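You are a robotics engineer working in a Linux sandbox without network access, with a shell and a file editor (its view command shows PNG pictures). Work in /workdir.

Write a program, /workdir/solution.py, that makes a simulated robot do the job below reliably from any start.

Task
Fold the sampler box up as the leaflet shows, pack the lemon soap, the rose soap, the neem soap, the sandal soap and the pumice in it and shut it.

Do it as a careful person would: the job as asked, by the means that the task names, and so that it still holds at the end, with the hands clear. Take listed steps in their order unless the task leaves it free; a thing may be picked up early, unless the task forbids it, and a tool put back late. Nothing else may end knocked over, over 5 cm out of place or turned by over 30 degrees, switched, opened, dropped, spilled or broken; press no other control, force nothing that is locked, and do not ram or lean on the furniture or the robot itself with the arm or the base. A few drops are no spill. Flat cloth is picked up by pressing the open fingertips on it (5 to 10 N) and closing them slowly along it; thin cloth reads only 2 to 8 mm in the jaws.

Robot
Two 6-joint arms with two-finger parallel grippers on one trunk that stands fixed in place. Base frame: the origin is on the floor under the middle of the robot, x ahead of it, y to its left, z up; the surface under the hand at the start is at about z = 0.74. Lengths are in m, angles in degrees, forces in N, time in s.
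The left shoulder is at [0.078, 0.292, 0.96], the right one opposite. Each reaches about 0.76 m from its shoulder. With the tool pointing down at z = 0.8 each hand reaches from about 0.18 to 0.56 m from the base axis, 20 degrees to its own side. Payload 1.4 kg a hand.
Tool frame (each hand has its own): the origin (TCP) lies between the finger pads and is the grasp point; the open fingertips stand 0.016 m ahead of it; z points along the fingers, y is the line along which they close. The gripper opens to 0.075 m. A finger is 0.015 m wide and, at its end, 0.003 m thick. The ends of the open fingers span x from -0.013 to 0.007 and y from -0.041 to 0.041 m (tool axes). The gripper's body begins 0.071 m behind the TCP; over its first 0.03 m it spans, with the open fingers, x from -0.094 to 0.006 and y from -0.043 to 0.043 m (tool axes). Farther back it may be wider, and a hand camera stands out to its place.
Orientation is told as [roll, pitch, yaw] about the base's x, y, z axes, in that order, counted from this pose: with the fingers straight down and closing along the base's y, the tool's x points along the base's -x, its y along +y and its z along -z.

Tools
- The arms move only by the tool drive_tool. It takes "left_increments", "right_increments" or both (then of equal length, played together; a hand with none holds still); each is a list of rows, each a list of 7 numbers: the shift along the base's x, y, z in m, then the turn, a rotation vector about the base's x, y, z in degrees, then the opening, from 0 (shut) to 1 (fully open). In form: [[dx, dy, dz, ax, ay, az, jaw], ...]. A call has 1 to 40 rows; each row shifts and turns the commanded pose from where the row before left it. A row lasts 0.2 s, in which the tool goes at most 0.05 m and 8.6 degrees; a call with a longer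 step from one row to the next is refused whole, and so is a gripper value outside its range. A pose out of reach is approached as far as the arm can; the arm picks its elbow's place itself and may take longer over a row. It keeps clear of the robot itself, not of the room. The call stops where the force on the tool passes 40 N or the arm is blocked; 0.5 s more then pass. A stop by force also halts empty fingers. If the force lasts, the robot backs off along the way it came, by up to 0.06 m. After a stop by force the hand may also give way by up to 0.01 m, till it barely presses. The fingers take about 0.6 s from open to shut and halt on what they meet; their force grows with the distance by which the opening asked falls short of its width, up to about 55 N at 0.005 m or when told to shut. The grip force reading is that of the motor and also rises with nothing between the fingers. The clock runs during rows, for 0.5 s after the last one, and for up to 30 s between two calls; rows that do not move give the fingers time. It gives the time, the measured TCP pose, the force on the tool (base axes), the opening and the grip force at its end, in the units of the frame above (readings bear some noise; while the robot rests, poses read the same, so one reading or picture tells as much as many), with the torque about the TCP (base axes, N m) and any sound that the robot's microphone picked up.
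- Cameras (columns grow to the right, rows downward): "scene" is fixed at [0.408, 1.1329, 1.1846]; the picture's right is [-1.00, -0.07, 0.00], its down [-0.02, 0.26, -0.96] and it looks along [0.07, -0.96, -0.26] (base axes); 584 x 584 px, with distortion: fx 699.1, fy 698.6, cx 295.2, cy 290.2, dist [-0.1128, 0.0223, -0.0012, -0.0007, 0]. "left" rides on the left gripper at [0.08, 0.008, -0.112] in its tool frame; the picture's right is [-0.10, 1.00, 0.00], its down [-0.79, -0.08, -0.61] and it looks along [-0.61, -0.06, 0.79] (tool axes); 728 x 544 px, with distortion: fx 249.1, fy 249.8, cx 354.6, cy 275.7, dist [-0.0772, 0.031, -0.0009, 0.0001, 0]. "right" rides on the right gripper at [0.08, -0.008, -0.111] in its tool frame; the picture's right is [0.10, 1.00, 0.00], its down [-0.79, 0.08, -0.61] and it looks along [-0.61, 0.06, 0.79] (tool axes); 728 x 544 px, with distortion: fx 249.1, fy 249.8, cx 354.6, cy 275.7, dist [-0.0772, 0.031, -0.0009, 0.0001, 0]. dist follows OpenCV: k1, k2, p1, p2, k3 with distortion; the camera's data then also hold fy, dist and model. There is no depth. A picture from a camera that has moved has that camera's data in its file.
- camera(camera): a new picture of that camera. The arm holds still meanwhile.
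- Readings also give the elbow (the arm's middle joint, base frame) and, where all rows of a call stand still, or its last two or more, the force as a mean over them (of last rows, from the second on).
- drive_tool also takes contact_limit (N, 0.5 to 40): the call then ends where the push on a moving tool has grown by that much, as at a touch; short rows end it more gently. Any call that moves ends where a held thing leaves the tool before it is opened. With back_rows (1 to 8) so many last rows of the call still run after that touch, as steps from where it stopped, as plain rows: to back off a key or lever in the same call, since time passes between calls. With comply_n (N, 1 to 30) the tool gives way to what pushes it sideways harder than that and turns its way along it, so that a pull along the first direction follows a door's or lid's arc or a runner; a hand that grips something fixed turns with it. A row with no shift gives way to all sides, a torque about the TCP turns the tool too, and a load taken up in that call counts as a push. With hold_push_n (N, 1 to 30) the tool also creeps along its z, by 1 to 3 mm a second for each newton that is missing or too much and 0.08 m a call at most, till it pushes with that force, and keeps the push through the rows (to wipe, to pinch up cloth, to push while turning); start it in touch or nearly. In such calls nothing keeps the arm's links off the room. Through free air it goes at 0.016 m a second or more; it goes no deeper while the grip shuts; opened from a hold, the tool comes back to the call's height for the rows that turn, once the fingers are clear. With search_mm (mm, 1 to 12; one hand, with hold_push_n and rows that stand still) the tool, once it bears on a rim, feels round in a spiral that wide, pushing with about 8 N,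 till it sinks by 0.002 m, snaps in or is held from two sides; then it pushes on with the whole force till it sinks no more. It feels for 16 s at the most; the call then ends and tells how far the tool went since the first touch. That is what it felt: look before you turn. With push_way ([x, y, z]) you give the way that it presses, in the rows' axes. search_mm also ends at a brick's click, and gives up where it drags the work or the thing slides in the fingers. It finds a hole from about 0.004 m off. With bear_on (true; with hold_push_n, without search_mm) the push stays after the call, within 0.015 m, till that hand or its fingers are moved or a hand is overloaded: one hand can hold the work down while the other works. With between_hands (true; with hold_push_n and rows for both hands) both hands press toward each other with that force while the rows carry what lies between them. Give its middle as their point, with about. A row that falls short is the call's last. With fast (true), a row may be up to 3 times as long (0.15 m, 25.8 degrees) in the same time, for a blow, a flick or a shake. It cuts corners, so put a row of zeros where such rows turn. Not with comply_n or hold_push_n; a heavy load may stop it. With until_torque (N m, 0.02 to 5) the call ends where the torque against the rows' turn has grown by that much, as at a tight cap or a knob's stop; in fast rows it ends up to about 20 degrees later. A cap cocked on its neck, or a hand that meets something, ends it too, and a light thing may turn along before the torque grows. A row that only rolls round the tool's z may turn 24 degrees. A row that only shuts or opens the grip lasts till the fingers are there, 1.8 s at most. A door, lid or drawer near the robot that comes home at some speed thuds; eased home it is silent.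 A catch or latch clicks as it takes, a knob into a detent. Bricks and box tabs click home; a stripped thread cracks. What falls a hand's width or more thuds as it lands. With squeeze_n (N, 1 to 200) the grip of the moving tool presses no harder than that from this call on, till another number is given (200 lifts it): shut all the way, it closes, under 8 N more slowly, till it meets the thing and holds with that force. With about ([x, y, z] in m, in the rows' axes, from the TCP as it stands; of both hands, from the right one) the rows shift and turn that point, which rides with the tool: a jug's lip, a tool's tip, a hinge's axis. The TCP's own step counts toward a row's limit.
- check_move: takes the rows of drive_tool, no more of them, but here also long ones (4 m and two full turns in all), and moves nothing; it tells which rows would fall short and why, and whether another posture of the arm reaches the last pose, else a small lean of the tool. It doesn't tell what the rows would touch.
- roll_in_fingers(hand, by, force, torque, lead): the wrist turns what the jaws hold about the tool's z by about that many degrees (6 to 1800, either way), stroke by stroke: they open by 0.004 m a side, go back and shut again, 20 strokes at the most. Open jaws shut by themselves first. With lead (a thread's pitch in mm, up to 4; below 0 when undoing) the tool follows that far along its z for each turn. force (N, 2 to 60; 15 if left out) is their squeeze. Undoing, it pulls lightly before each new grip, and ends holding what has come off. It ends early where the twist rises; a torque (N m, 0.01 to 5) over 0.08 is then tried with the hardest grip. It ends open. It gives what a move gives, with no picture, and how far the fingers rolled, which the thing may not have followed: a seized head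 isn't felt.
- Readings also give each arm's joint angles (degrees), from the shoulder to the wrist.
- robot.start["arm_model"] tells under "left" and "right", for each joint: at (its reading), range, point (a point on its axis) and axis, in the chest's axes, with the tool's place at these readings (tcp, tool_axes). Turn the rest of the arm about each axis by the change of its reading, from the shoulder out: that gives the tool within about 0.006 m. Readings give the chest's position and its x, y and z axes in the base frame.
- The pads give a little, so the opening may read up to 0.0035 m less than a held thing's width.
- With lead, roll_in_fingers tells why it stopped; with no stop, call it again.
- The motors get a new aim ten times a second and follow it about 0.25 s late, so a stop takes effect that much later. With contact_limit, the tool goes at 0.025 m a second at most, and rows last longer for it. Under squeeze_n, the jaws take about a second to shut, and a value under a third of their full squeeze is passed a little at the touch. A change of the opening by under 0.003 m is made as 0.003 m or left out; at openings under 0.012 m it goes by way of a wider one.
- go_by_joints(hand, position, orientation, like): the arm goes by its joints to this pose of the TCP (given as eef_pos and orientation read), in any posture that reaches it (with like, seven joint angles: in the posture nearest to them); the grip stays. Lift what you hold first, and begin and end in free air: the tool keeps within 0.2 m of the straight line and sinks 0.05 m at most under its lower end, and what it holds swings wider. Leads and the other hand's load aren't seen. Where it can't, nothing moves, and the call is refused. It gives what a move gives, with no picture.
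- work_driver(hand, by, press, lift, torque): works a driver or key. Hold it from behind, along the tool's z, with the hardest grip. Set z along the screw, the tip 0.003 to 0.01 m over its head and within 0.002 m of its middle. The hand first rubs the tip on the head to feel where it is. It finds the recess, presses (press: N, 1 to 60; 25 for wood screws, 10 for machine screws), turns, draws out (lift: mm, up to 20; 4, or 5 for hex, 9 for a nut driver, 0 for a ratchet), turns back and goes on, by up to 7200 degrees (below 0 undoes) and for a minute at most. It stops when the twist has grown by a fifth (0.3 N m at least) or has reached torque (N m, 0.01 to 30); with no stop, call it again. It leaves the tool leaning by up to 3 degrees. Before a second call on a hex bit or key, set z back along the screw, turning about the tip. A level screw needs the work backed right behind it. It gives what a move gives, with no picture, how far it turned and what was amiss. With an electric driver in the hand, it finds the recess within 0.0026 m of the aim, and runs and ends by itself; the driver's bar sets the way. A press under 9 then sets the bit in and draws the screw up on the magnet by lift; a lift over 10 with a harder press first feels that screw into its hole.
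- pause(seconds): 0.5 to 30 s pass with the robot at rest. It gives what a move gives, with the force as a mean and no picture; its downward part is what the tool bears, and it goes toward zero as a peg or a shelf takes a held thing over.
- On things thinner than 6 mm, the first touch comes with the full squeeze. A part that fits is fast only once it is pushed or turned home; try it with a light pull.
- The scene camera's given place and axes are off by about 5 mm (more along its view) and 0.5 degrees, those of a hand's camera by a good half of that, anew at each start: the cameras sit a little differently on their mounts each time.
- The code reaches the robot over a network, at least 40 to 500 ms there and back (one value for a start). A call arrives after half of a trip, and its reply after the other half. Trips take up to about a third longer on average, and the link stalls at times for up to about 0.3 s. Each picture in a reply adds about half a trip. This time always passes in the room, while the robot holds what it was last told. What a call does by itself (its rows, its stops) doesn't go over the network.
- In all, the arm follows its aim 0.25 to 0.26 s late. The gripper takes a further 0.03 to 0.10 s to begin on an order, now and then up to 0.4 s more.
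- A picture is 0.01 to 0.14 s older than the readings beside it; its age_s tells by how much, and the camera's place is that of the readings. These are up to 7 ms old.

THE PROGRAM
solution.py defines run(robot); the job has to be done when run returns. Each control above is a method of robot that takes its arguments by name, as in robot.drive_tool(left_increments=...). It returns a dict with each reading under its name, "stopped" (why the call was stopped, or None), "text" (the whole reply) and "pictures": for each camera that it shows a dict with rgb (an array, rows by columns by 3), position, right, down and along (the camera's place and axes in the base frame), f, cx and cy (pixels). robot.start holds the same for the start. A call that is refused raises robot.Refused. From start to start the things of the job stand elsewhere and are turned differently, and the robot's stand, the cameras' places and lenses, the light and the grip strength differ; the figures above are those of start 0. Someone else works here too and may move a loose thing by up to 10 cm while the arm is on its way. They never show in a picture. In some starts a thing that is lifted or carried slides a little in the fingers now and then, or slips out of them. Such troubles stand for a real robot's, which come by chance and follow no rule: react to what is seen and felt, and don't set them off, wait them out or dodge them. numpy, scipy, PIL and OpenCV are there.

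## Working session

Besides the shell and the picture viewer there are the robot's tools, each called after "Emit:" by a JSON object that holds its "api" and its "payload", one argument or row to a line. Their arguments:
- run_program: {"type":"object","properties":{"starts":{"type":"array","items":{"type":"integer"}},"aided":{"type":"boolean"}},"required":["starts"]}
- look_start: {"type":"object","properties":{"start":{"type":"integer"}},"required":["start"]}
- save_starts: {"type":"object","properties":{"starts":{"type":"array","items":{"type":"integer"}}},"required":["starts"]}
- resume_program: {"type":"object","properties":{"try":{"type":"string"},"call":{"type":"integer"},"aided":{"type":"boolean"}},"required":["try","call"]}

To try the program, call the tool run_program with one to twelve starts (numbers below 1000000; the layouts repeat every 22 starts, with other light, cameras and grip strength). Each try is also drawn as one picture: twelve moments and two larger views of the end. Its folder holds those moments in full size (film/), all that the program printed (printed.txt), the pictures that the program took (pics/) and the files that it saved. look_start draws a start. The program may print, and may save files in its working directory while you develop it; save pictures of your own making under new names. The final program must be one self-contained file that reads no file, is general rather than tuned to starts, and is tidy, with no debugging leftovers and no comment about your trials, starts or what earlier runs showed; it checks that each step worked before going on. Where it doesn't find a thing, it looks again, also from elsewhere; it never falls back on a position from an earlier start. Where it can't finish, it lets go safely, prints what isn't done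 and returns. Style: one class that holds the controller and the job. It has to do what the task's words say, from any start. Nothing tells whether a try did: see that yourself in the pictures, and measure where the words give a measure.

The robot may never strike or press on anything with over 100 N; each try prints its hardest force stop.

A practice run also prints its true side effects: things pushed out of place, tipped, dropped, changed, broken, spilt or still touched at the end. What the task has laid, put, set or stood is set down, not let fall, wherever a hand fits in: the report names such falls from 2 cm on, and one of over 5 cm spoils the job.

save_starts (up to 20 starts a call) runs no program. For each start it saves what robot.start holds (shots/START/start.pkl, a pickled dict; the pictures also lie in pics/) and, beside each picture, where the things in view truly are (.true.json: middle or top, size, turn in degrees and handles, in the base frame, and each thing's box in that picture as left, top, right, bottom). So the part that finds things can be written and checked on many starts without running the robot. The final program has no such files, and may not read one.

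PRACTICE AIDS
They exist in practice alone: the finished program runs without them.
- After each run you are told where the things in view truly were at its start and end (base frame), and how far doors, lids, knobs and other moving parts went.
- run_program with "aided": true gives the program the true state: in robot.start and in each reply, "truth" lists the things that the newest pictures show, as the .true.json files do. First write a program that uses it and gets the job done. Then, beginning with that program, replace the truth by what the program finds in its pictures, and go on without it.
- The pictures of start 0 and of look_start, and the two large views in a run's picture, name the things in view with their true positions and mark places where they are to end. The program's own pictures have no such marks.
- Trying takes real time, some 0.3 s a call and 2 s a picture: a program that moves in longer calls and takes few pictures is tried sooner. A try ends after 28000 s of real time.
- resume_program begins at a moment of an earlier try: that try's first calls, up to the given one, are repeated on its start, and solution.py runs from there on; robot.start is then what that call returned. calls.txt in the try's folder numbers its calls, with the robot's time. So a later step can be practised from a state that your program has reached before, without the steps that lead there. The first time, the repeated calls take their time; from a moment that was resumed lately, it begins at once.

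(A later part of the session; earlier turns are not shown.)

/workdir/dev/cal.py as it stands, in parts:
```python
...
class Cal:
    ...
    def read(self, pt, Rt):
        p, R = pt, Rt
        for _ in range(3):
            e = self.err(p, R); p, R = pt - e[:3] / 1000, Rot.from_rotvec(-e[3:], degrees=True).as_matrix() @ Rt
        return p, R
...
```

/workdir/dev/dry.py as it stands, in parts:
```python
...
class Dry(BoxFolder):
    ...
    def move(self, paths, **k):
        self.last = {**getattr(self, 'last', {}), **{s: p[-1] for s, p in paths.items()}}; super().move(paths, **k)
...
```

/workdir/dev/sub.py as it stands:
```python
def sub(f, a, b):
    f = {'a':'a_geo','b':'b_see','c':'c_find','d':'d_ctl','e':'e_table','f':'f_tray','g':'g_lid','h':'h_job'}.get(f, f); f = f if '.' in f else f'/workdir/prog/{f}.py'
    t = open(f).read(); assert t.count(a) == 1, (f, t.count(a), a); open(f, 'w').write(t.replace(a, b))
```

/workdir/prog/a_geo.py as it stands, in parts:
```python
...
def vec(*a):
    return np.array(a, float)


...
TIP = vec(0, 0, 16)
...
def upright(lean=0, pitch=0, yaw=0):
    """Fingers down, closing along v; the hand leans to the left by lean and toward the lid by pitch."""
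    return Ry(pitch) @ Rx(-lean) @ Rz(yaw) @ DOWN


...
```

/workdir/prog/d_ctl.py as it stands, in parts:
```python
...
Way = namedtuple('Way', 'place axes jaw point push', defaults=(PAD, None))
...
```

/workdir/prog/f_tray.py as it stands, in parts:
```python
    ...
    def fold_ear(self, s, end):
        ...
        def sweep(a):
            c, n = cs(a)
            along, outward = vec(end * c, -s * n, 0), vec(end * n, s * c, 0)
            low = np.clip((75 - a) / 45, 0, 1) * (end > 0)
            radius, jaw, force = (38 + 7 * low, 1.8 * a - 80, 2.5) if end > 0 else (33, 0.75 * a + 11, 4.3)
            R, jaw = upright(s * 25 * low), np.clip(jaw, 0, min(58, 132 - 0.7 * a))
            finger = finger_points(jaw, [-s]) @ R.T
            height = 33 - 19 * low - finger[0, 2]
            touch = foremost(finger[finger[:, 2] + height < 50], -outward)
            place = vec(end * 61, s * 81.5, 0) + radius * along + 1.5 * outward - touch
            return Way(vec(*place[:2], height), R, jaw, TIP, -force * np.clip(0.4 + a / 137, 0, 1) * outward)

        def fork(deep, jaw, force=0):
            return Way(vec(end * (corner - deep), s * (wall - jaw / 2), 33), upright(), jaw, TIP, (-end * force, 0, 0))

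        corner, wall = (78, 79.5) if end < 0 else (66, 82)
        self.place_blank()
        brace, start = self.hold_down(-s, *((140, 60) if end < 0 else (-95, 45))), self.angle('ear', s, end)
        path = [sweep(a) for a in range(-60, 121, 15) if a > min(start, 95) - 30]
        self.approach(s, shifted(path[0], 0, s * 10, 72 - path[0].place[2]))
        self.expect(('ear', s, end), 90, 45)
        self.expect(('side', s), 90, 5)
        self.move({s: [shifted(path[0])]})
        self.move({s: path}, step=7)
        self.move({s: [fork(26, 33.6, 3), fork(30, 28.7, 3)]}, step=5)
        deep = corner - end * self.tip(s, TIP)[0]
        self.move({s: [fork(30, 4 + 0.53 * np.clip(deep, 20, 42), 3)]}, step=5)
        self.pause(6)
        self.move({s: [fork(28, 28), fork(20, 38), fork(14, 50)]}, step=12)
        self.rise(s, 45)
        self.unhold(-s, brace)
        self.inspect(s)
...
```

```bash
cd /workdir && cat prog/d_ctl.py
```

```text
# ---------------------------------------------------------------- the robot and the job

# Where a point of the tool is to go, in the box's axes, and the force with which it is to push there.
Way = namedtuple('Way', 'place axes jaw point push', defaults=(PAD, None))
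# A pose of the tool in the terms of the robot's readings.
Goal = namedtuple('Goal', 'p R jaw')
# How a hand takes a soap: by its ends or by its sides, and how well it can.
Grip = namedtuple('Grip', 'ease s name by_ends yaw pitch')
# The soaps' places in the box, and whether the hand holds them by their ends there.
SLOTS = [(25, 43, False), (25, -43, False), (25, 0, False), (-27, 31, True), (-27, -31, True)]
BLANK = np.vstack(SLABS)
# The folds of the open box, as it stands to be packed.
OPEN_BOX = [90, 81, 99, 40, 25, 58] + 2 * [90, 90, 90, 100]
CAMERA_MODES = {0: slice(20, 26), 1: slice(26, 43), -1: slice(43, 60)}
LOCAL_ERROR = vec(2, 2, 1.5, 0.25, 0.25, 0.25)
PLAY = vec(0.5, 0.5, 0.4, 0.15, 0.15, 0.12)
FRONT_EDGE = vec(-65.5, 0, 1)


def likeness(a, b):
    """How alike the arm's local errors are at two sets of joint angles."""
    return np.exp(-0.5 * ((np.array(a)[:, None] - np.array(b)) ** 2).sum(2) / 25 ** 2)


def within_limits(s, goal, point):
    """The goal, turned about a point of the tool as far as it takes to keep the wrist within reach and range."""
    for _ in range(8):
        q = inverse(s, goal.p, goal.R)[0]
        excess = q - np.clip(q, JOINT_LOW + 1.5, JOINT_HIGH - 1.5)
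        excess[3] += np.sign(q[3]) * np.clip(33 - q[2], 0, 6)
        if np.abs(excess[3:]).max() < 0.2:
            break
        R = forward(s, q - excess * (0, 0, 0, 0.35, 1, 1))[1]
        goal = Goal(goal.p + (goal.R - R) @ point, R, goal.jaw)
    return goal


def shifted(way, x=0, y=0, z=0):
    return way._replace(place=way.place + vec(x, y, z), push=None)


def backed(way, by):
    return shifted(way, *(-by * way.axes[:, 2]))


def on(frame, way):
    """A way point given in a frame of its own, in the box's axes."""
    origin, R = frame
    return way._replace(place=origin + R @ way.place, axes=R @ way.axes, push=None if way.push is None else R @ way.push)


def wing_grip(s, frame, fold=0, jaw=0, out=0, along=62, lean=50, upright_by=0, under=0):
    """The hand at a wing that is folded so far; out < -12 takes it over the crease, onto the lid itself."""
    R = Rx(s * fold)
    place = vec(along, s * 77, -under) + R @ (0, s * (12 + out), 0)
    return on(frame, Way(place, R @ Ry(90 - upright_by) @ sideways(s, lean), jaw))


def flap_grip(s, frame, fold=0, jaw=0, out=0):
    R = Ry(90 - fold) @ sideways(s, 55)
    return on(frame, Way(119.2 * EX + Ry(-fold) @ (12, s * 48, 0) - out * R[:, 2], R, jaw))


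class BoxFolder:
    """Keeps one joint estimate of the box's pose and folds and of the arms' and cameras' errors, and works by it."""

    def __init__(self, robot):
        self.robot, self.reading = robot, robot.start
        self.goal = {s: Goal(*self.read_pose(s), min(75, self.width(s))) for s in SIDES}
        self.state = np.r_[400, np.zeros(59)]
        self.spread = np.diag(np.r_[np.ones(6), np.full(14, 0.5), 5, 5, 5, 0.5, 0.5, 0.5, np.ones(34)] ** 2)
        self.visited = {s: SimpleNamespace(q=[], columns=[], whiten=None) for s in SIDES}
        self.mounts, self.recent = {s: [] for s in SIDES}, []
        self.origin, self.axes = vec(400, 0, 0), np.eye(3)
        self.soaps, self.packed, self.held, self.missed = {}, {}, {}, Counter()
        self.laid_aside, self.tackled, self.signs = Counter(), Counter(), []
        self.near_edge = self.left_edge = self.clutter = self.work_y = None
        self.far, self.clicks, self.locked = 1, 0, False

    # ------------------------------------------------------------ readings and estimates

    def call(self, tool, **arguments):
        reply = getattr(self.robot, tool)(**arguments)
        if tool != 'camera':
            self.reading = reply
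        self.clicks += reply['text'].partition('heard:')[2].count('click')
        return reply

    def read_pose(self, s):
        R = Rotation.from_euler('xyz', self.reading[HAND[s] + '_orientation'], degrees=True).as_matrix()
        return np.array(self.reading[HAND[s] + '_eef_pos']) * 1000 - TABLE, R @ DOWN

    def width(self, s):
        return self.reading[HAND[s] + '_gripper_width'] * 1000

    def error_map(self, s, q):
        """The matrix that gives a tool's pose error from the state, and the share of it that no picture has told."""
        M = np.zeros((6, len(self.state)))
        M[:, CAMERA_MODES[s]] = error_modes(s, q)
        visited = self.visited[s]
        if not visited.q:
            return M, 1.0
        weights = visited.whiten @ likeness(visited.q, [q])[:, 0]
        M[:, visited.columns] = np.kron(weights, np.diag(LOCAL_ERROR))
        return M, max(0, 1 - weights @ weights)

    def visit(self, s, q):
        """Adds the local error at a new posture to the state."""
        if self.error_map(s, q)[1] > 0.08:
            visited = self.visited[s]
            visited.q.append(q)
            visited.columns += range(len(self.state), len(self.state) + 6)
            visited.whiten = np.linalg.inv(np.linalg.cholesky(likeness(visited.q, visited.q)))
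            self.state, self.spread = np.r_[self.state, np.zeros(6)], block_diag(self.spread, np.eye(6))

    def true_pose(self, s, p, R):
        error = self.error_map(s, inverse(s, p, R)[0])[0] @ self.state
        return p + error[:3], turn(error[3:]) @ R

    def tip(self, s, point=PAD):
        """Where a point of the tool is, in the box's axes."""
        p, R = self.true_pose(s, *self.read_pose(s))
        return self.axes.T @ (p + R @ point - self.origin)

    def arm(self, s, q=None, jaw=None):
        q = inverse(s, *self.read_pose(s))[0] if q is None else q
        return arm_solids(s, q, *self.true_pose(s, *forward(s, q)), self.width(s) if jaw is None else jaw)

    def angle(self, *fold):
        return self.state[5 + FOLDS.index(fold if len(fold) > 1 else fold[0])]

    def sure(self, fold):
        return fold == 'base' or self.spread[(5 + FOLDS.index(fold),) * 2] < 16.1

    def folded(self, fold, least):
        return self.sure(fold) and self.angle(fold) > least

    def reset(self, i, value, sigma):
        self.state[i], self.spread[i], self.spread[:, i] = value, 0, 0
        self.spread[i, i], self.recent = sigma ** 2, []

    def expect(self, fold, angle, sigma):
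        self.reset(5 + FOLDS.index(fold), angle, sigma)

    def doubt(self, shift=3, heading=2, lean=0.4):
        """The box has been touched: it lies on the table, about where it was."""
        for i, sigma in ((0, shift), (1, shift), (5, heading)):
            self.spread[i, i] += sigma ** 2
        for i, sigma in ((2, lean), (3, lean), (4, lean)):
            self.reset(i, 0, sigma)

    def reframe(self):
        """Lays the box's axes where the tray stands, or would stand if it weren't tipped over its front edge."""
        self.axes = Rz(self.state[5])
        self.origin = (self.state[:3] + self.axes @ (Ry(self.state[4]) @ FRONT_EDGE - FRONT_EDGE)) * (1, 1, 0)

    # ------------------------------------------------------------ looking

    def picture(self, s):
        """A new picture of a hand's camera, or of the scene camera (s = 0), with what is known of its error."""
        name = HAND.get(s, 'scene')
        view = make_view(self.call('camera', camera=name)['pictures'][name])
        view.pivot, view.noise = view.eye, 0.3 * PLAY
        view.errors = np.eye(len(self.state))[CAMERA_MODES[0]]
        if s:
            view.pivot, R = self.read_pose(s)
            if self.width(s) > 70 and len(self.mounts[s]) < 9:
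                offset = find_fingertips(view, view.pivot, R, self.width(s))
                self.mounts[s] += [offset] if offset is not None and np.abs(offset).max() < 12 else []
            if self.mounts[s]:
                view.eye = view.eye - R @ np.median(self.mounts[s], 0)
            q = inverse(s, view.pivot, R)[0]
            self.visit(s, q)
            view.errors, untold = self.error_map(s, q)
            view.noise = np.sqrt(PLAY ** 2 + untold * LOCAL_ERROR ** 2)
        aimed = self.aimed(view)
        screen_off(aimed, BEAM_FRONT, 3)
        for hand in SIDES:
            solids = self.arm(hand)
            margin = 1 if hand == s else 6 if len(self.visited[hand].q) > 2 else 20
            screen_off(aimed, solids[:-5] if hand == s else solids, margin)
        return view

    def aimed(self, view):
        return moved(view, view.errors @ self.state[:view.errors.shape[1]], view.pivot)

    def fit(self, view):
        """The estimate as it would be after a picture, and how well the picture's edges match each panel."""
        G = np.vstack([np.eye(20, len(self.state)), view.errors])
        prior, spread = G @ self.state, G @ self.spread @ G.T + np.diag(np.r_[np.full(20, 0.02), view.noise] ** 2)
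        found, information, hits, shown = track(view, view.pivot, prior, spread, [self.aimed(v) for v in self.recent])
        stiffness = np.linalg.inv(spread)
        gain = self.spread @ G.T @ stiffness
        spread = self.spread - gain @ (spread - np.linalg.inv(information)) @ gain.T
        return SimpleNamespace(state=self.state + gain @ (found - prior), spread=(spread + spread.T) / 2, hits=hits,
                               shown=shown, surprise=(found - prior) @ stiffness @ (found - prior))

    def learn(self, view):
        """Takes in what a picture tells of the box. False where the box isn't where it was expected."""
        view.fit = fit = self.fit(view)
        amiss = np.flatnonzero(fit.hits[1:] < 0.4 * fit.shown[1:] - 2.5) + 1
        worst = amiss[np.argsort((fit.hits - fit.shown)[amiss])].tolist()
        for suspects in (worst[:1], worst[1:2], worst)[:len(worst) * (fit.hits.sum() > 30)]:
            spread = self.spread
            self.spread = spread.copy()
            for k in np.flatnonzero(CARRIED[:, suspects].any(1)):
                self.spread[5 + k, 5 + k] += (45 if k in suspects else 3) ** 2
            again, self.spread = self.fit(view), spread
            if again.hits.sum() > fit.hits.sum() + 8:
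                view.fit = fit = again
                break
        if fit.hits.sum() < max(20, 0.7 * fit.shown.sum()) or fit.surprise > 90:
            return False
        self.state, self.spread, self.recent = fit.state, fit.spread, self.recent[-2:] + [view]
        return True

    def recover(self, view, headings):
        """Looks for the box all over a picture, as after someone has moved it."""
        before = self.state.copy(), self.spread.copy()
        found, score = search_box(self.aimed(view), self.state, headings)
        if score > 0.2:
            for i, sigma in enumerate((10, 12, 0.5, 0.5, 0.5, 4)):
                self.reset(i, found[i], sigma)
            if self.learn(view) and view.fit.hits.sum() > 40:
                return True
        self.state, self.spread = before
        return False

    def find_lid(self, view):
        """Looks for the lid at all its angles: first by the box's silhouette, then by its edges."""
        def matched(angles, sigma=3.9):
            self.expect('back', angles[0], sigma)
            self.expect('lid', angles[1], sigma)
            return self.fit(view).hits.sum()

        back, lid, doubt = lid_by_silhouette(self.aimed(view), self.state)
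        if doubt < 12:
            near = [(min(back + a, 90), lid - 1.5 * a + b) for a in (0, -6, 6, -12, 12) for b in (0, -6, 6)]
            matched(max(near, key=matched))

    def look(self, s):
        """Updates the estimate from a new picture, and gives that picture if the box was found in it."""
        view = self.picture(s)
        lid_lost = self.locked and not (self.sure('back') and self.sure('lid'))
        for _ in range(2):
            origin, before = self.origin, (self.state.copy(), self.spread.copy())
            if lid_lost:
                self.find_lid(view)
            if not (self.learn(view) or self.recover(view, self.state[5] + np.arange(-42, 43, 6))):
                self.state, self.spread = before
                return None
            self.reframe()
            if not lid_lost or np.linalg.norm(self.origin - origin) < 8:
                break
        return view

    # ------------------------------------------------------------ moving

    def way_to(self, place, R, jaw, point=PAD):
        """A way point that is given in the robot's axes."""
        return Way(self.axes.T @ (place - self.origin), self.axes.T @ R, jaw, point)

    def pose(self, s, way):
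        """What a hand's readings are when it is at a way point."""
        wanted = self.axes @ way.axes
        place = self.origin + self.axes @ np.array(way.place, float) - wanted @ way.point
        p, R = place, wanted
        for _ in range(3):
            error = self.error_map(s, inverse(s, p, R)[0])[0] @ self.state
            p, R = place - error[:3], turn(-error[3:]) @ wanted
        return Goal(p, R, way.jaw)

    def aim(self, s, way):
        """The goal that takes a hand to a way point."""
        if isinstance(way, Goal):
            return within_limits(s, way, PAD)
        return self.pushing(s, within_limits(s, self.pose(s, way), way.point), way.push, way.point)

    def pushing(self, s, goal, force, point=PAD):
        """The goal beyond this one at which the soft joints exert a force (in the box's axes) there."""
        q, margin = inverse(s, goal.p, goal.R)
        if force is None or margin < -10:
            return goal
        give = jacobian(s, q, point)[0] @ (self.axes @ np.array(force, float)) / JOINT_STIFFNESS
        return Goal(*forward(s, q + np.degrees(give)), goal.jaw)

    def move(self, paths, step=30, swing=7, **options):
        """Takes the hands along their paths together, in rows of at most step mm and swing degrees."""
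        paths = {s: [self.aim(s, way) for way in ways] for s, ways in paths.items()}
        rows, at, leads_to = {s: [] for s in paths}, {s: self.goal[s] for s in paths}, []
        for i in range(max(map(len, paths.values()))):
            to = {s: path[min(i, len(path) - 1)] for s, path in paths.items()}
            legs = {s: np.r_[to[s].p - at[s].p, turn_of(to[s].R @ at[s].R.T)] for s in paths}
            count = max(math.ceil(max(np.linalg.norm(leg[:3]) / step, np.linalg.norm(leg[3:]) / swing, 0.5))
                        for leg in legs.values())
            for s, leg in legs.items():
                jaws = np.clip(np.linspace(at[s].jaw, to[s].jaw, count + 1)[1:] / 75, 0, 1)
                rows[s] += [np.r_[leg[:3] / 1000 / count, leg[3:] / count, jaw].tolist() for jaw in jaws]
            at, leads_to = to, leads_to + count * [i]
        for first in range(0, len(leads_to), 40):
            reply = self.call('drive_tool', **{HAND[s] + '_increments': rows[s][first:first + 40] for s in rows},
                              **options)
            short = [s for s in SIDES if reply['stopped'] or f'{HAND[s]} hand out of reach' in reply['text']]
            if short:
                break
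        self.goal.update(at)
        for s in short:
            self.goal[s] = Goal(*self.read_pose(s), self.goal[s].jaw)
        emptied = re.search(r'row (\d+) \((\w+) hand.*left the tool', reply['stopped'] or '')
        if emptied:
            row, hand = first + int(emptied[1]) - 1, 1 if emptied[2] == 'left' else -1
            self.soaps.pop(self.held.pop(hand, None), None)
            # Open fingers that slide off the card were not meant to hold it.
            if hand in rows and rows[hand][row][6] > 0.1:
                self.goal.update({s: self.goal[s]._replace(jaw=75 * rows[s][row][6]) for s in rows})
                rest = {s: path[leads_to[row]:] or path[-1:] for s, path in paths.items()}
                return self.move(rest, step, swing, **options)
        if reply['stopped']:
            raise RuntimeError(reply['stopped'])
        if any(np.linalg.norm(self.goal[s].p - at[s].p) > 10 for s in short if s in at):
            raise RuntimeError('a hand could not reach its place')

    def pause(self, seconds):
        self.call('pause', seconds=seconds)

    def rise(self, s, by, jaw=None):
        goal = self.goal[s]
        self.move({s: [Goal(goal.p + by * EZ, goal.R, goal.jaw if jaw is None else jaw)]})

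    def things(self, but=None):
        """The box's panels and the soaps that lie on the table."""
        lying = self.soaps.keys() - self.packed.keys() - {but, *self.held.values()}
        return box_solids(self.state) + [soap_corners(self.soaps[name]) for name in lying]

    def room(self, s, q, jaw, obstacles):
        """How much nearer than wanted a hand at q comes to the box, the robot or what stands on the table."""
        solids = self.arm(s, q, jaw)
        as_read = arm_solids(s, q, *forward(s, q), jaw)
        load = [cuboid((-32, 32), (-32, 32), (-12, 18)) + solids[0].mean(0) - 8 * EZ] if s in self.held else []
        return vec(clearance(solids + load, obstacles.box, 15), clearance(solids, obstacles.arm, 25),
                   clearance(as_read, obstacles.robot, 18), min(45, *(solid[:, 2].min() for solid in solids + load)))

    def plan(self, s, goal):
        """Joint angles along a path to the goal that keeps clear of everything."""
        other = inverse(-s, *self.read_pose(-s))[0]
        obstacles = SimpleNamespace(box=self.things(), arm=self.arm(-s) + [BEAM],
                                    robot=arm_solids(-s, other, *forward(-s, other), self.width(-s)) + [BEAM])
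        jaw, ends = max(goal.jaw, self.width(s)), [self.goal[s], goal]
        start, end = [inverse(s, e.p, e.R)[0] for e in ends]
        wanted = np.minimum(self.room(s, start, jaw, obstacles), self.room(s, end, jaw, obstacles)) - 2
        lack = {}

        def leg(a, b):
            far = np.linalg.norm(forward(s, a)[0] - forward(s, b)[0])
            return np.linspace(a, b, 2 + int(max(np.abs(b - a).max() / 7, far / 40)))[1:]

        def lack_on(a, b):
            if (*a, *b) not in lack:
                lack[(*a, *b)] = max((wanted - self.room(s, q, jaw, obstacles)).max()
                                     for q in np.linspace(a, b, 2 * len(leg(a, b)) + 1)[1:])
            return lack[(*a, *b)]

        vias = []
        for e in ends:
            ways = [45 * EZ, -50 * e.R[:, 2], 100 * EZ, vec(0, s * 90, 30), vec(0, s * 140, 90), vec(-40, s * 60, 90)]
            vias.append([q for q, margin in (inverse(s, e.p + way, e.R) for way in ways) if margin > 1])
        routes = [[]] + [[q] for q in vias[0] + vias[1]] + [[a, b] for a in vias[0] for b in vias[1]]
        routes = [list(zip([start] + route, route + [end])) for route in routes]
        routes.sort(key=lambda route: sum(len(leg(a, b)) for a, b in route))
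        best = next((route for route in routes if all(lack_on(a, b) <= 0 for a, b in route)), None)
        best = best or min(routes, key=lambda route: max(lack_on(a, b) for a, b in route))
        return [q for a, b in best for q in leg(a, b)]

    def travel(self, s, way):
        """Takes a hand through free air to a way point, and lets it come to rest."""
        goal = self.aim(s, way)
        if inverse(s, goal.p, goal.R)[1] < -2:
            raise RuntimeError('a place is out of reach')
        if goal.jaw < self.goal[s].jaw - 10:
            self.rise(s, 0, goal.jaw)
        self.move({s: [Goal(*forward(s, q), goal.jaw) for q in self.plan(s, goal)] + [goal]}, step=48, swing=8.4)
        p, R = self.read_pose(s)
        if np.linalg.norm(p - goal.p) > 5 or np.linalg.norm(turn_of(R @ goal.R.T)) > 3:
            self.goal[s] = Goal(p, R, goal.jaw)
            self.move({s: [goal]})

    def park(self, s, beside=None):
        """Takes a hand out of the way, to its own side of the box and of another place."""
        out = min(380, s * self.origin[1] + 290)
        out = out if beside is None else np.clip(s * beside[1] + 290, out, 500)
        place = vec(280, s * out, 150 + 0.7 * max(0, out - 380))
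        if np.linalg.norm(self.goal[s].p - place) > 40:
            self.travel(s, Goal(place, upright(s * 25, 0, -s * 70), 75))

    def servo(self, paths, **options):
        """Moves as move does, then makes up for what the hands fell short under the load."""
        self.move(paths, **options)
        ends = {s: path[-1] for s, path in paths.items()}
        lags = {s: np.clip((way.place - self.tip(s, way.point)) * (1.1, 1, 0.8), -8, 8) for s, way in ends.items()}
        self.move({s: [way._replace(place=way.place + lags[s])] for s, way in ends.items()}, **options)

    def approach(self, s, way):
        """Takes a hand to a way point near its work, and makes sure from there of where the box is."""
        self.travel(s, way)
        origin, heading = self.origin, self.state[5]
        if not self.look(s):
            raise RuntimeError('the box is not to be seen')
        if np.linalg.norm(self.origin - origin) > 25 or abs(self.state[5] - heading) > 8:
            raise RuntimeError('the box has been moved')

    def inspect(self, s):
        """Looks at the box, first with this hand, until all its folds are known."""
        for hand, u, lean in ((s, 0, 10), (-s, 0, 10), (s, -50, 25), (-s, -50, 25)):
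            self.park(-hand)
            self.travel(hand, Way(vec(u, hand * 30, 110), sideways(hand, lean), 75))
            if self.look(hand) and all(self.sure(fold) for fold in FOLDS):
                return

    def repeat(self, done, step):
        for _ in range(3):
            if not done():
                step()
        if not done():
            raise RuntimeError('a fold does not stay')

    def wing_in(self, s):
        return self.folded(('wing', s), 88)
```

```bash
cd /workdir && cat prog/g_lid.py prog/h_job.py; cat dev/x2.py dev/x3.py
```

```text
    # ------------------------------------------------------------ the lid

    def lid(self):
        """The lid's crease and axes, in the box's axes, as they are estimated."""
        k = FOLDS.index('lid')
        R, origin = [a[k] for a in panel_frames(self.state)]
        return self.axes.T @ (origin + R @ PANELS[k].crease - self.origin), self.axes.T @ R

    def expect_lid(self, back, lid, sigma, tipped=0):
        """The tray and the lid have been put this way."""
        self.state[:3] = self.origin + self.axes @ (FRONT_EDGE - Ry(-tipped) @ FRONT_EDGE)
        self.doubt(4, 2, 1.5)
        self.state[2], self.state[4] = (FRONT_EDGE - Ry(-tipped) @ FRONT_EDGE)[2], -tipped
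        self.expect('back', back, sigma)
        self.expect('lid', lid, sigma)

    def take_lid(self, s):
        """Tips the tray so that this hand can pinch the lid, and stands the lid upright."""
        back, lid = self.angle('back'), self.angle('lid')
        by_flap, tipped = self.angle('wing', s) > 15, np.clip(90 - back - lid, 0, 45)
        tipping = self.grip_side(-s, 'lid', 0, 17)
        self.move({-s: [tipping(a, 3) for a in np.linspace(0, tipped, 5)]})
        self.expect_lid(back, lid, 3, tipped)

        def grip(frame, jaw=0, out=0, **more):
            if by_flap:
                return flap_grip(s, frame, self.angle('flap'), jaw, out)
            return wing_grip(s, frame, 0, jaw, out - 32, 52, 55, **more)

        self.approach(s, grip(self.lid(), 60, 85, upright_by=20, under=10))
        self.move({s: [grip(self.lid(), 60, upright_by=20, under=10)]})
        back, lid, tipped = self.angle('back'), self.angle('lid'), -self.state[4]
        self.expect('back', 50, 20)
        self.expect('lid', 20, 10)
        pinched, raised = max(back, 20 - lid), max(back, 48 - lid)
        if pinched > back:
            self.move({s: [grip(lid_frame((back + pinched) / 2, lid, tipped), 25, upright_by=10)]})
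        self.pinch(s, grip(lid_frame(pinched, lid, tipped)))
        self.move({s: [grip(lid_frame(b, lid, tipped)) for b in np.linspace(pinched, raised, 4)]}, step=12)
        self.unpinch(-s)
        self.travel(-s, Way(vec(-20, -s * 200, 150), sideways(-s, 45, -10), 45))
        # While the back wall leans over the tray, its own crease bends rather than the lid's.
        creasing = (min(90, 114 - tipped), 10, tipped), (90, 10, min(24, tipped)), (90, 10, 0), (90, 32, 0)
        path = [(raised, lid, tipped), *([(62, 28, 0)] if by_flap else creasing)]
        self.move({s: [grip(lid_frame(*row)) for leg in zip(path, path[1:]) for row in np.linspace(*leg, 4)[1:]]})
        if not by_flap:
            self.pause(3)
            self.move({s: [grip(lid_frame(80, 32)), grip(lid_frame(62, 28))]}, step=15)
        self.expect_lid(59, 30, 3)

    def fold_wing(self, s):
        """Turns a wing in between the fingers, then presses it flat to the lid and lets it spring back to upright."""
        start = self.angle('wing', s)
        if start < 45:
            self.approach(s, wing_grip(s, self.lid(), start, 45, 60))
            frame = self.lid()
            self.expect(('wing', s), 60, 25)
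            self.move({s: [wing_grip(s, frame, start, 45)]})
            self.pinch(s, wing_grip(s, frame, start))
            self.move({s: [wing_grip(s, frame, a) for a in np.linspace(start, 105, 9)]})
            self.pause(3)
            self.move({s: [wing_grip(s, frame, 85), wing_grip(s, frame, 62)]}, swing=4)
            self.move({s: [wing_grip(s, frame, *row) for row in ((62, 30), (62, 30), (62, 30, 45), (30, 30, 70))]})
            self.expect_lid(self.angle('back'), self.angle('lid'), 3)

        def finger(v, n, jaw, force=(0, 0)):
            R = Ry(90) @ sideways(s, 60)
            return on(frame, Way(vec(62, s * v, n), R, jaw, vec(-5, np.sign(R[2, 1]) * jaw / 2, 16),
                                 vec(0, s * force[0], force[1])))

        def face(a, jaw=55, force=0, over=0):
            c, n = cs(a)
            return finger(77 + 28 * c + 1.5 * n, 28 * n + (over - 1.5) * c, jaw, (-force * n, force * c))

        frame = self.lid()
        self.approach(s, finger(135, 22, 55))
        frame = self.lid()
        self.expect(('wing', s), 101, 20)
        self.move({s: [finger(99, 22, 55)]})
        self.move({s: [face(62, 55, 2, 6), face(75, 55, 2, 8), face(90, 55, 2), face(105, 55, 3), face(120, 50, 3),
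                       finger(55, 22, 42, (-3, 0)), finger(46, 20, 36, (-2, 0))]}, step=6)
        self.move({s: [finger(46, 14, 22), finger(46, 4, 0)]}, step=4, squeeze_n=200)
        self.pause(4)
        pressed = 4 < self.width(s) < 11
        self.move({s: [finger(48, 14, 19), finger(50, 20, 35), face(125, 45)]}, step=4)
        self.move({s: [face(a, 50) for a in (115, 105, 95, 85)]}, step=3)
        self.move({s: [finger(100, 28, 55), finger(140, 28, 55)]})
        self.expect(('wing', s), *((101, 3) if pressed else (60, 20)))
        self.expect_lid(self.angle('back'), self.angle('lid'), 3)
        self.look(s)

    def hand_over(self, s):
        """This hand takes the lid by its flap, and the other lets go."""
        self.approach(s, flap_grip(s, self.lid(), 0, 40, 65))
        frame = self.lid()
        self.move({s: [flap_grip(s, frame, 0, 40)]})
        self.pinch(s, flap_grip(s, frame))
        self.move({-s: [wing_grip(-s, frame, 0, jaw, out, 52, 55) for jaw, out in ((30, -32), (30, -32), (30, 55))]})
        self.expect_lid(self.angle('back'), self.angle('lid'), 3)

    def fold_flap(self, s):
        """Turns the flap in between the fingers while the other hand backs the lid, and lets the lid lean back."""
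        def frame(t):
            return lid_frame(back + (38 - back) * t, lid + (22 - lid) * t)

        def backing(t, force=0, up=34, v=55, off=1.5):
            R = Ry(90) @ sideways(-s, 57)
            return on(frame(t), Way(vec(up, -s * v, -off), R, 55, vec(-5, -np.sign(R[2, 1]) * 27.5, 16), force * EZ))

        back, lid, start = self.angle('back'), self.angle('lid'), self.angle('flap')
        self.travel(-s, backing(0, 0, 45, 135, 8))
        self.move({-s: [backing(0, 0, 40, 110, 8), backing(0, off=8)]})
        self.expect('flap', 57, 20)
        steps = np.linspace(0, 1, 9)[1:]
        self.move({s: [flap_grip(s, frame(t), start + (104 - start) * t) for t in steps],
                   -s: [backing(t, 1.2) for t in steps]})
        self.pause(3)
        self.move({s: [flap_grip(s, frame(1), 85), flap_grip(s, frame(1), 64)], -s: [backing(1)]}, swing=4)
        self.move({s: [flap_grip(s, frame(1), 64, 30, out) for out in (0, 0, 60)]})
        self.move({-s: [backing(1, off=8), backing(1, 0, 55, 135, 8)]})
        self.expect_lid(38, 20, 6)

    def fold_lid(self):
        """Stands the back wall up, then folds the wings and the flap in; one hand holds the lid all the while."""
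        near, far = -self.far, self.far
        if self.wing_in(near):
            self.take_lid(near)
        else:
            self.take_lid(far)
            self.repeat(lambda: self.wing_in(near), lambda: self.fold_wing(near))
            self.hand_over(near)
        self.repeat(lambda: self.wing_in(far), lambda: self.fold_wing(far))
        self.fold_flap(near)
        for s in SIDES:
            self.expect(('wing', s), 100, 7)
        self.inspect(far)

    def lid_down(self, least):
        return self.sure('back') and self.folded('lid', least - self.angle('back'))

    def shut_lid(self):
        """One hand brings the lid over by its flap and steers that inside; the other holds the lid, then the box."""
        s, tips = self.far, finger_points(0, length=0)

        def pushing(R, place, normal, force, off):
            lead = foremost(tips @ R.T, normal) * (1, 0, 1)
            return Way(place - (1.5 + off) * normal - lead, R, 0, TIP, force * normal)

        def on_flap(back, lid, flap, force=0, off=0):
            crease, L = lid_frame(back, lid)
            F, r = L @ Ry(-flap), np.interp(back + lid, (60, 110), (27, 17))
            return pushing(sideways(s, 45, -12), crease + L @ (119.2, s * 12, 0) + r * F[:, 0], F[:, 2], force, off)

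        def on_lid(back, lid, force=0, off=0):
            crease, L = lid_frame(back, lid)
            return pushing(sideways(-s, 58, -3), crease + L @ (92, -s * 50, 0), L[:, 2], force, off)

        def fork(lid, flap, inward=0, down=0, up=0, front=None):
            crease, L = lid_frame(89, lid)
            rear = crease + L @ (78, 0, -1.5)
            front = crease + L @ (119.2 * EX + Ry(-flap) @ (27, 0, -1.5)) if front is None else vec(front, 0, 55)
            span = rear - front
            R = sideways(s, 45, -math.degrees(math.atan2(span[2], span[0])))
            return Way((front + rear) / 2 + (0, s * 25, up), R, min(75, np.linalg.norm(span)), vec(4, 0, 16),
                       (inward, 0, -down))

        def stop(u, z=38, force=0):
            return Way(vec(u, s * 15, z), sideways(-s, 42, 18), 0, TIP, (-force, 0, 0))

        def angles():
            return vec(self.angle('back'), self.angle('lid'), self.angle('flap'))

        self.park(-s)
        self.approach(s, shifted(on_flap(*angles(), off=12), 0, s * 100, 20))
        end = np.maximum(angles() + (0, 0, 8), (74, 42, 0))
        self.move({s: [on_flap(*angles(), off=10)]})
        self.move({s: [on_flap(*row, min(1, 0.35 * i)) for i, row in enumerate(np.linspace(angles(), end, 9))]}, step=12)
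        self.expect_lid(*end[:2], 10)
        self.expect('flap', end[2], 4)
        self.approach(-s, shifted(on_lid(*end[:2], off=12), 20, -s * 100, 0))
        back, lid, flap = angles()
        if back + lid < 100:
            raise RuntimeError('the lid has slipped from the finger')
        # A stiff lid crease is bent from above, by the flap: a push on the lid would slide the box.
        if back - lid > 50:
            self.servo({s: [on_flap(*row, flap, 1.5) for row in np.linspace((back, lid), (89, 55), 6)[1:]]}, step=8)
            back, lid = 89, 55
        taken = min(back + 3, 89), lid + 4
        self.move({-s: [on_lid(back, lid, off=30), on_lid(back, lid, off=12), on_lid(back, lid, 0.3)]}, step=20)
        self.move({-s: [on_lid(*taken, 1)], s: [on_flap(back, lid, flap, off=14)]}, step=5)
        self.servo({-s: [on_lid(*row, 1.2) for row in np.linspace(taken, (89, 61), 4)]}, step=8)
        self.expect_lid(88, 60, 10)
        self.expect('flap', end[2] - 8, 4)
        self.approach(s, fork(63, 56, up=35))
        if angles()[:2].sum() < 135:
            raise RuntimeError('the lid has slipped from the finger')
        self.move({s: [fork(63, 56, up=8)]})
        self.move({s: [fork(63, 56, -0.5, 1)]}, step=4)
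        self.move({-s: [on_lid(89, 61, off=12), stop(100, 85), stop(88)]})
        self.move({-s: [stop(72, force=0.5)]}, step=6)
        self.expect('lid', 88, 18)
        self.expect('back', 88, 10)
        self.expect('flap', 85, 15)
        self.servo({s: [fork(63, 68, 0.2, 1), fork(64, 80, 1, 1), fork(64, 96, 2, 1), fork(65, 112, 3.2, 1)],
                    -s: [stop(71, force=force) for force in (0.8, 1.4, 2.3, 3.3)]}, step=4)
        self.move({s: [fork(69, 112, 3.2, 1.5), fork(73, 110, 3.2, 1.5), fork(78, 0, 3.2, 3, front=-52)],
                   -s: [stop(71, force=3.3)]}, step=3)
        self.move({s: [fork(80, 0, 1.5, 3.5, front=-58), fork(82, 0, 0, 3.5, front=-63)],
                   -s: [stop(71, force=1.5)]}, step=1.5)
        self.move({s: [fork(86, 0, 0, 3, front=-69), fork(90, 0, 0, 4, front=-73)]}, step=3)
        self.pause(4)
        self.move({-s: [stop(74), stop(90)]}, step=5)
        self.move({s: [fork(90, 0, front=-74), fork(90, 0, up=15, front=-74)]}, step=3)
        self.rise(s, 70)
        self.rise(-s, 90)
        self.doubt(5, 3)
        self.inspect(s)

    def press_lid(self):
        """Presses the lid's front edge down with two fingertips."""
        s, way = -self.far, Way(vec(-35, 0, 49), upright(), 60)
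        self.park(-s)
        self.approach(s, shifted(way, z=90))
        self.expect('lid', 92, 6)
        self.move({s: [shifted(way, z=30), shifted(way, z=10), way._replace(push=-3 * EZ)]}, step=6)
        self.pause(3)
        self.move({s: [shifted(way, z=12)]}, step=3)
        self.rise(s, 80)
        self.inspect(s)

    # ------------------------------------------------------------ the job

    def let_go(self):
        """Sets down what the hands hold, opens them and draws them back."""
        for s in SIDES:
            goal = Goal(*self.read_pose(s), 0)
            with suppress(RuntimeError, self.robot.Refused):
                if self.held.get(s) and self.width(s) > 12:
                    self.move({s: [goal._replace(p=goal.p + (8 - self.tip(s)[2]) * EZ)]}, contact_limit=8)
            self.soaps.pop(self.held.pop(s, None), None)
            with suppress(RuntimeError, self.robot.Refused):
                if self.tip(s)[2] < 200 and np.abs(self.tip(s)[:2]).max() < 200 or self.tip(s)[2] < 60:
                    self.unpinch(s, max(self.width(s) + 12, 25 * (self.width(s) > 1.2)))
        self.doubt(6, 3, 1)
        if self.locked:
            self.expect_lid(self.angle('back'), self.angle('lid'), 15)

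    def achieve(self, what, done, act, tries=4):
        """Acts until a step is seen to be done."""
        for _ in range(tries):
            if done():
                return
            try:
                act()
            except (RuntimeError, self.robot.Refused) as trouble:
                print(f'Trouble while trying to {what}: {trouble}')
                self.let_go()
                with suppress(RuntimeError, self.robot.Refused):
                    self.inspect(-self.far)
        if not done():
            raise RuntimeError(f'could not {what}')

    def steps(self):
        """The job: for each step what it is, how to tell that it is done, and how to do it."""
        yield 'find the box', lambda: self.work_y is not None, self.survey
        yield 'make room', lambda: len(self.soaps) == len(SOAPS) and not self.ill_placed(), self.clear_way, 20
        for s in SIDES:
            yield f'fold the {HAND[s]} side up', lambda: self.folded(('side', s), 83), lambda: self.raise_side(s)
        for end in SIDES:
            for s in SIDES:
                yield f'fold a {HAND[s]} ear in', lambda: self.folded(('ear', s, end), 78), lambda: self.fold_ear(s, end)
        yield 'crease the front wall', lambda: self.folded('front', 11), self.crease_front
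        yield 'lock the front wall', lambda: self.locked, self.lock_front
        yield 'fold the lid', lambda: all(map(self.wing_in, SIDES)) and self.folded('flap', 40), self.fold_lid
        yield 'pack the soaps and the pumice', lambda: len(self.packed) == len(SOAPS), self.pack_next, 20
        yield 'shut the lid', lambda: self.lid_down(165), self.shut_lid
        yield 'press the lid home', lambda: self.lid_down(176), self.press_lid

    def work(self):
        try:
            for step in self.steps():
                self.achieve(*step)
        except RuntimeError as trouble:
            print(f'Not done: I {trouble}, nor what comes after that.')
        for s in SIDES:
            with suppress(RuntimeError, self.robot.Refused):
                self.park(s)


def run(robot):
    BoxFolder(robot).work()
def spy(D, names):
    real = D.move
    def move(paths, *a, **k):
        real(paths, *a, **k)
        if D.where().split(':')[0] in names or D.where().startswith('servo:5'):
            D.call('camera', camera='scene'); D.say('      truth', D.truth())
    D.move = move
def experiment(D):
    spy(D, ('shut_lid', 'press_lid')); D.work()
experiment.tries = 4
def experiment(D):
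    D.tackled = Counter(); D.fold_ear(1, -1); D.say('===== fold a right ear', D.truth(True)); D.fold_ear(-1, -1)
```

```bash
cd /workdir && grep -n "^def upright" -A8 prog/a_geo.py && grep -n "^def sideways" -A8 prog/a_geo.py && grep -n "^def finger_points" -A14 prog/a_geo.py && grep -n "^TIP\|^PAD" prog/*.py; cat /tmp/ears.py; cat dev/harness.py
```

```text
204:def upright(lean=0, pitch=0, yaw=0):
205-    """Fingers down, closing along v; the hand leans to the left by lean and toward the lid by pitch."""
206-    return Ry(pitch) @ Rx(-lean) @ Rz(yaw) @ DOWN
207-
208-
209-def sideways(s, lean, pitch=0):
210-    """Fingers down, closing along u, camera outward; the hand leans out to its own side."""
211-    return upright(s * lean, pitch, -90 * s)
212-
209:def sideways(s, lean, pitch=0):
210-    """Fingers down, closing along u, camera outward; the hand leans out to its own side."""
211-    return upright(s * lean, pitch, -90 * s)
212-
213-
214-# ---------------------------------------------------------------- the box
215-
216-def mirrored(half):
217-    return half + [(u, -v) for u, v in half[::-1]]
177:def finger_points(jaw, sides=SIDES, length=72):
178-    """Points along the edges of the fingers, from their tips."""
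179-    zs = np.arange(16, 16 - length - 1, -2.0)
180-    table = np.array(FINGER[::-1])
181-    a, b, t = [np.interp(zs, table[:, 0], column) for column in table.T[1:]]
182-    return np.vstack([np.c_[x, s * (jaw / 2 + y), zs - 16] for s in sides for x in (a, b) for y in (0 * t, t)])
183-
184-
185-def foremost(points, direction):
186-    """The point that leads in a direction, evened out where several do."""
187-    along = points @ direction
188-    weight = np.exp((along - along.max()) / 0.8)
189-    return weight @ points / weight.sum()
190-
191-
prog/a_geo.py:105:TIP = vec(0, 0, 16)
prog/a_geo.py:106:PAD = vec(-2, 0, 16)
import re,glob,sys
for d in sys.argv[1:]:
  for f in sorted(glob.glob(f'/workdir/runs/{d}_start*/log.txt')):
    L=open(f).read().replace('np.float64','').split('\n'); cur=None; out=[]
    for i,l in enumerate(L):
        if '===== fold a' in l: cur=dict(side=l.split('fold a ')[1][0], rows=[]); out.append(cur)
        elif '=====' in l: cur=None
        elif cur is not None and re.search(r' fold_ear:(2[4-9]|3\d) [lr]@',l): cur['rows'].append(l)
        elif cur is not None and 'LOOK' in l: cur['last']=l
    print(f.split('/')[3])
    for c in out:
        if len(c['rows'])<4: continue
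        u=float(re.search(r'@(-?\d+)',c['rows'][1])[1]); k=('f' if u<0 else 'b')+c['side']
        if k[0]=='b' and not (len(sys.argv)>9): 
            a=re.search(k+r'(-?\d+)',c.get('last',''));
            continue
        t=''
        for r in c['rows'][1:4]:
            a=re.search(' '+k+r'(-?\d+)',r); t+=re.search(r'@(\S+ w\S+)',r)[1]+' '+(a[1] if a else '-')+' | '
        a=re.search(k+r'(-?\d+)',c.get('last','')); e=re.search(r'\[.*\]',c.get('last',''))
        print('  ',k,t,'->',a and a[1], e and e[0].split(' e')[-1])


# ================================================================ development harness
import pickle, time, sys, glob, traceback, os
AB = ['', 'F', 'T', 'I', 'B', 'L', 'P', 'sl', 'fl', 'bl', 'wl', 'sr', 'fr', 'br', 'wr']
TN = {'front wall': 'front', 'wall top': 'top', 'inner wall': 'inner', 'back wall': 'back', 'lid': 'lid', 'lid flap': 'flap'}
for _s in SIDES: TN.update({f'{HAND[_s]} side': ('side', _s), f'{HAND[_s]} front ear': ('ear', _s, -1), f'{HAND[_s]} back ear': ('ear', _s, 1), f'{HAND[_s]} lid wing': ('wing', _s)})
class Stop(BaseException): pass
import types; sys.modules['sol'] = types.ModuleType('sol'); sys.modules['sol'].Goal = Goal; sys.modules['sol'].Way = Way; Goal.__module__ = Way.__module__ = 'sol'
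class Dev(BoxFolder):
    def __init__(self, robot):
        super().__init__(robot); self.n = 0; self.T = {}; self.tb = None; self.ts = {}; self.np = 0; self.fresh = set(); self.note(robot.start)
        if RESUME and robot.start.get("clock", 0) > 5:
            self.__dict__.update(pickle.load(open(glob.glob(f'/workdir/runs/{RESUME[0]}*')[0] + f'/ck/{RESUME[1]}.pkl', 'rb'))); self.np = self.j = 0
        self.out = open('log.txt', 'w', buffering=1); os.makedirs('ck', exist_ok=True); os.makedirs('lk', exist_ok=True)
    def say(self, *a): print(f"#{self.n} t{self.reading.get('clock', 0):.0f}", *a, file=self.out)
    def note(self, r):
        self.fresh = set()
        for t in r.get('truth') or []:
            n = t['name'].replace('sampler box ', '')
            if n in TN: self.T[AB[FOLDS.index(TN[n])]] = t['now']; self.fresh.add(AB[FOLDS.index(TN[n])])
            elif n == 'sampler box': self.tb = t
            elif n in SOAPS: self.ts[n] = t
    def truth(self, est=False):
        s = ''
        if self.tb:
            c = np.array(self.tb['centre'][:2]) * 1000; h = wrap(self.tb['yaw'] + 90)
            s = f"[{c[0]:.0f},{c[1]:.0f},{h:.0f}" + (f" t{self.tb['tilt']}" if self.tb.get('tilt') else '') + (f" e{self.state[0] - c[0]:+.0f},{self.state[1] - c[1]:+.0f},{wrap(self.state[5] - h):+.1f}" if est else '') + ']'
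        for k, a in enumerate(AB):
            if not a: continue
            t, e, sg = self.T.get(a, 0), self.state[5 + k], math.sqrt(self.spread[5 + k, 5 + k])
            if getattr(self, 'locked', 0) and a not in 'B L P wl wr'.split(): continue
            if est and (abs(t) > 1.5 or abs(e) > 1.5): s += f" {a}{t:.0f}{'' if a in self.fresh else '~'}" + (f"({e:.0f}{'?' * (sg > 4.01)})" if abs(e - t) > 3 or sg > 4.01 else '')
            elif abs(t) > 1.5 and a in self.fresh: s += f" {a}{t:.0f}"
        return s
    def where(self):
        f = sys._getframe(2); w = []
        while f:
            if f.f_code.co_name not in ('call', 'move', 'run', 'achieve', 'logged', 'placed', 'experiment', 'travel', 'rise', 'work', '<lambda>', '<listcomp>', '<module>', 'look', 'picture', 'pause') and f.f_code.co_filename == run.__code__.co_filename: w.append(f'{f.f_code.co_name}:{f.f_lineno - f.f_code.co_firstlineno}')
            f = f.f_back
        return '<'.join(w[:2])
    def call(self, tool, **a):
        r = super().call(tool, **a); self.n += 1; self.note(r)
        extra = ' | '.join(l for l in r['text'].split('\n') if l and not l.startswith(('left_', 'right_', 'chest', 'clock', 'left joints', 'right joints', 'truth')))
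        if tool == 'camera': self.np += 1; self.pic = r['pictures'][a['camera']]
        else:
            hs = [s for s in SIDES if HAND[s] + '_increments' in a]; F = lambda v: ','.join('%.0f' % x for x in v)
            self.say(self.where(), *[f"{HAND[s][0]}@{F(self.tip(s))} w{self.width(s):.1f} F{F(self.axes.T @ r[HAND[s] + '_wrist_force'])}" for s in hs], self.truth(), '!' + extra[:260] if extra or r['stopped'] else '')
        return r
    def picture(self, s):
        snap = pickle.dumps({k: v for k, v in self.__dict__.items() if k in ('state', 'spread', 'visited', 'mounts', 'origin', 'axes', 'soaps', 'held', 'T', 'tb', 'ts', 'goal')})
        v = super().picture(s); self.lastview = v
        pickle.dump(dict(s=s, snap=snap, read={k: x for k, x in self.reading.items() if k not in ('pictures', 'truth')}, pic={k: x for k, x in self.pic.items() if k != 'rgb'}, T=self.T, tb=self.tb, ts=self.ts, where=self.where(), png=cv2.imencode('.png', np.asarray(self.pic['rgb'])[..., ::-1])[1]), open(f'lk/{self.n:04d}.pkl', 'wb'))
        return v
    def look(self, s):
        t0 = time.process_time(); v = super().look(s); w = self.lastview.fit
        self.say(self.where(), 'LOOK', HAND.get(s, 'scene'), 'ok' if v else 'LOST', f'{w.hits.sum():.0f}/{w.shown.sum():.0f} s{w.surprise:.0f} {time.process_time() - t0:.1f}s', self.truth(True)); return v
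    def achieve(self, what, done, act, tries=4):
        self.k = getattr(self, 'k', 0); self.j = getattr(self, 'j', 0) + 1
        if self.j <= self.k: return
        if what.startswith(getattr(experiment, 'stop', '@')): raise Stop
        def logged():
            self.check(); self.say('=====', what, self.truth(True))
            try: act()
            except Exception as e: self.say('TROUBLE', repr(e)); self.troubles = getattr(self, 'troubles', 0) + 1; raise
        super().achieve(what, done, logged, min(tries, getattr(experiment, 'tries', 99)) if tries == 4 else tries); self.k = self.j
    def spot(self, s, name):
        o = super().spot(s, name); t = self.ts.get(name); w = self.lastview.fit
        self.say(self.where(), 'SPOT', name, f'box {w.hits.sum():.0f}/{w.shown.sum():.0f}', o and f'm{o.match:.2f} {o.place[:2].round()} {o.yaw:.0f} h{o.size[2]:.0f}', t and f"true {np.round(np.array(t['centre']) * 1000 - TABLE)} {wrap(t['yaw'], 180):.0f}", self.packed.get(name, ''), self.truth(True)); return o
    def map_table(self, views):
        super().map_table(views); self.say('MAP', f'near {self.near_edge:.0f} left {self.left_edge:.0f} y {self.work_y}', [self.stage_x(k, self.work_y) for k in ('walls', 'front', 'lid')], self.in_the_way(self.work_y), len(self.soaps))
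    def check(self):
        pickle.dump({k: ({a: b for a, b in v.items() if a != 'pictures'} if k == 'reading' else v) for k, v in self.__dict__.items() if k not in ('robot', 'out', 'pic', 'lastview', 'j', 'recent') and not callable(v)}, open(f'ck/{self.n}.pkl', 'wb'))
def run(robot):
    D = Dev(robot)
    try: experiment(D)
    except Stop: pass
    except Exception: D.say('EXC', traceback.format_exc()); print(traceback.format_exc()[-300:])
    D.check(); D.say('END', D.truth(True))
```

```bash
cd /workdir && python3 - <<'E'
exec(open('/workdir/dev/sub.py').read())
sub('f',"R, jaw = upright(s * 25 * low), np.clip(","R, jaw = upright(s * 25 * low, pitch * np.clip(a / 75, 0, 1)), np.clip(")
sub('f',"            return Way(vec(end * (corner - deep), s * (wall - jaw / 2), 33), upright(), jaw, TIP, (-end * force, 0, 0))",
"            place = vec(end * (corner - deep), s * (wall - jaw / 2), 33)\n            return Way(place, upright(0, pitch), jaw, TIP, (-end * force, 0, 0))")
sub('f',"corner, wall = (78, 79.5) if end < 0 else (66, 82)","corner, wall, pitch = (74, 79.5, -13) if end < 0 else (66, 82, 0)")
sub('f',"self.move({s: path}, step=7)","self.move({s: path}, step=5)")
E
cat dev/dry.py | head -40; for y in 0 70 -70; do python3 dev/dry.py 358,$y,0,tray 2>&1 | grep -i "ear" | head -8; done
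```

```text
"""offline rehearsal of the real program: reach and clearances. usage: dry.py x0 y0 [heading]"""
exec(open('/workdir/dev/off.py').read())
def reading(P, J):
    r = {'text': '', 'stopped': None}
    for s in SIDES:
        r[HAND[s] + '_eef_pos'] = (P[s][0] + TABLE) / 1000; r[HAND[s] + '_orientation'] = Rotation.from_matrix(P[s][1] @ DOWN).as_euler('xyz', degrees=True); r[HAND[s] + '_gripper_width'] = max(J[s], 3) / 1000
    return r
class DryRobot:
    def __init__(r):
        r.P = {s: (vec(300, s * 200, 220), DOWN) for s in SIDES}; r.J = {s: 75 for s in SIDES}; r.start = reading(r.P, r.J); r.stats = {}; r.t = 0; r.low = []
    def pause(r, seconds): r.t += seconds; return reading(r.P, r.J)
    def drive_tool(r, left_increments=None, right_increments=None, **k):
        rows = {s: v for s, v in ((1, left_increments), (-1, right_increments)) if v}; f = sys._getframe(1); names = []
        while f: names.append((f.f_code.co_name, f.f_lineno, ','.join(str(f.f_locals[k]) for k in ('s', 'end') if k in f.f_locals and f.f_code.co_name in OPS))); f = f.f_back
        free = any(n == 'travel' for n, *_ in names); op = next((a for a in names if a[0] in OPS), ('?', 0, '')); S = r.stats.setdefault(op[0] + (f' {op[2]} {op[1] - OPS.get(op[0], 0)}' if FINE else ''), {})
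        def worst(key, v, tag=''):
            if v < S.get(key, (1e9,))[0]: S[key] = (v, f"{op[1] - OPS.get(op[0], 0)}{'t' * free}{tag}")
        for i in range(len(next(iter(rows.values())))):
            r.t += 0.2
            for s in rows: w = np.array(rows[s][i]); r.P[s] = (r.P[s][0] + w[:3] * 1000, turn(w[3:6]) @ r.P[s][1]); r.J[s] = w[6] * 75
            A = {}
            for s in SIDES:
                q, m = inverse(s, *r.P[s]); A[s] = arm_solids(s, q, *r.P[s], r.J[s])
                if s in rows:
                    worst('reach', m, HAND[s][0] + 'J%d' % (1 + np.minimum(q - JOINT_LOW, JOINT_HIGH - q).argmin())); worst('beam', clearance(A[s], [BEAM], 60), HAND[s][0]); p = np.vstack(A[s][10:]); worst('low', p[:, 2].min(), HAND[s][0])
                    p = np.vstack(A[s]); r.low += list(p[p[:, 2] < 45])
                    if free: worst('box', clearance(A[s], box_solids(r.B.state), 30), HAND[s][0])
            g = clearance(A[1], A[-1], 70); worst('arms', g, pair(A[1], A[-1]) if g < min(60, S.get('arms', (60,))[0]) else '')
        r.t += 0.6; return reading(r.P, r.J)
OPS = {n: getattr(BoxFolder, n).__code__.co_firstlineno for n in 'raise_side fold_ear crease_front roll_front lock_front take_lid fold_wing hand_over fold_flap shut_lid inspect'.split()}
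_wl = within_limits
def within_limits(s, goal, point):
    g = _wl(s, goal, point); f = sys._getframe(1); names = []
    while f: names.append((f.f_code.co_name, f.f_lineno)); f = f.f_back
    op = next((a for a in names if a[0] in OPS), None)
    if op and not any(n in ('travel', 'unpinch', 'rise', 'unhold') for n, _ in names):
        t = -np.linalg.norm(turn_of(g.R @ goal.R.T)); S = LAST[0].stats.setdefault(op[0] + (f' {s} {op[1] - OPS[op[0]]}' if FINE else ''), {})
        if t < S.get('tilt', (0,))[0]: S['tilt'] = (t, f'{op[1] - OPS[op[0]]}{HAND[s][0]}')
    return g
LAST = [None]
  fold_ear           beam 11@26l  arms 44@32:cam/J5
  fold_ear           beam 11@26l  arms 41@32:cam/J5
  fold_ear           beam 11@26r  arms 40@32:J5/cam
```

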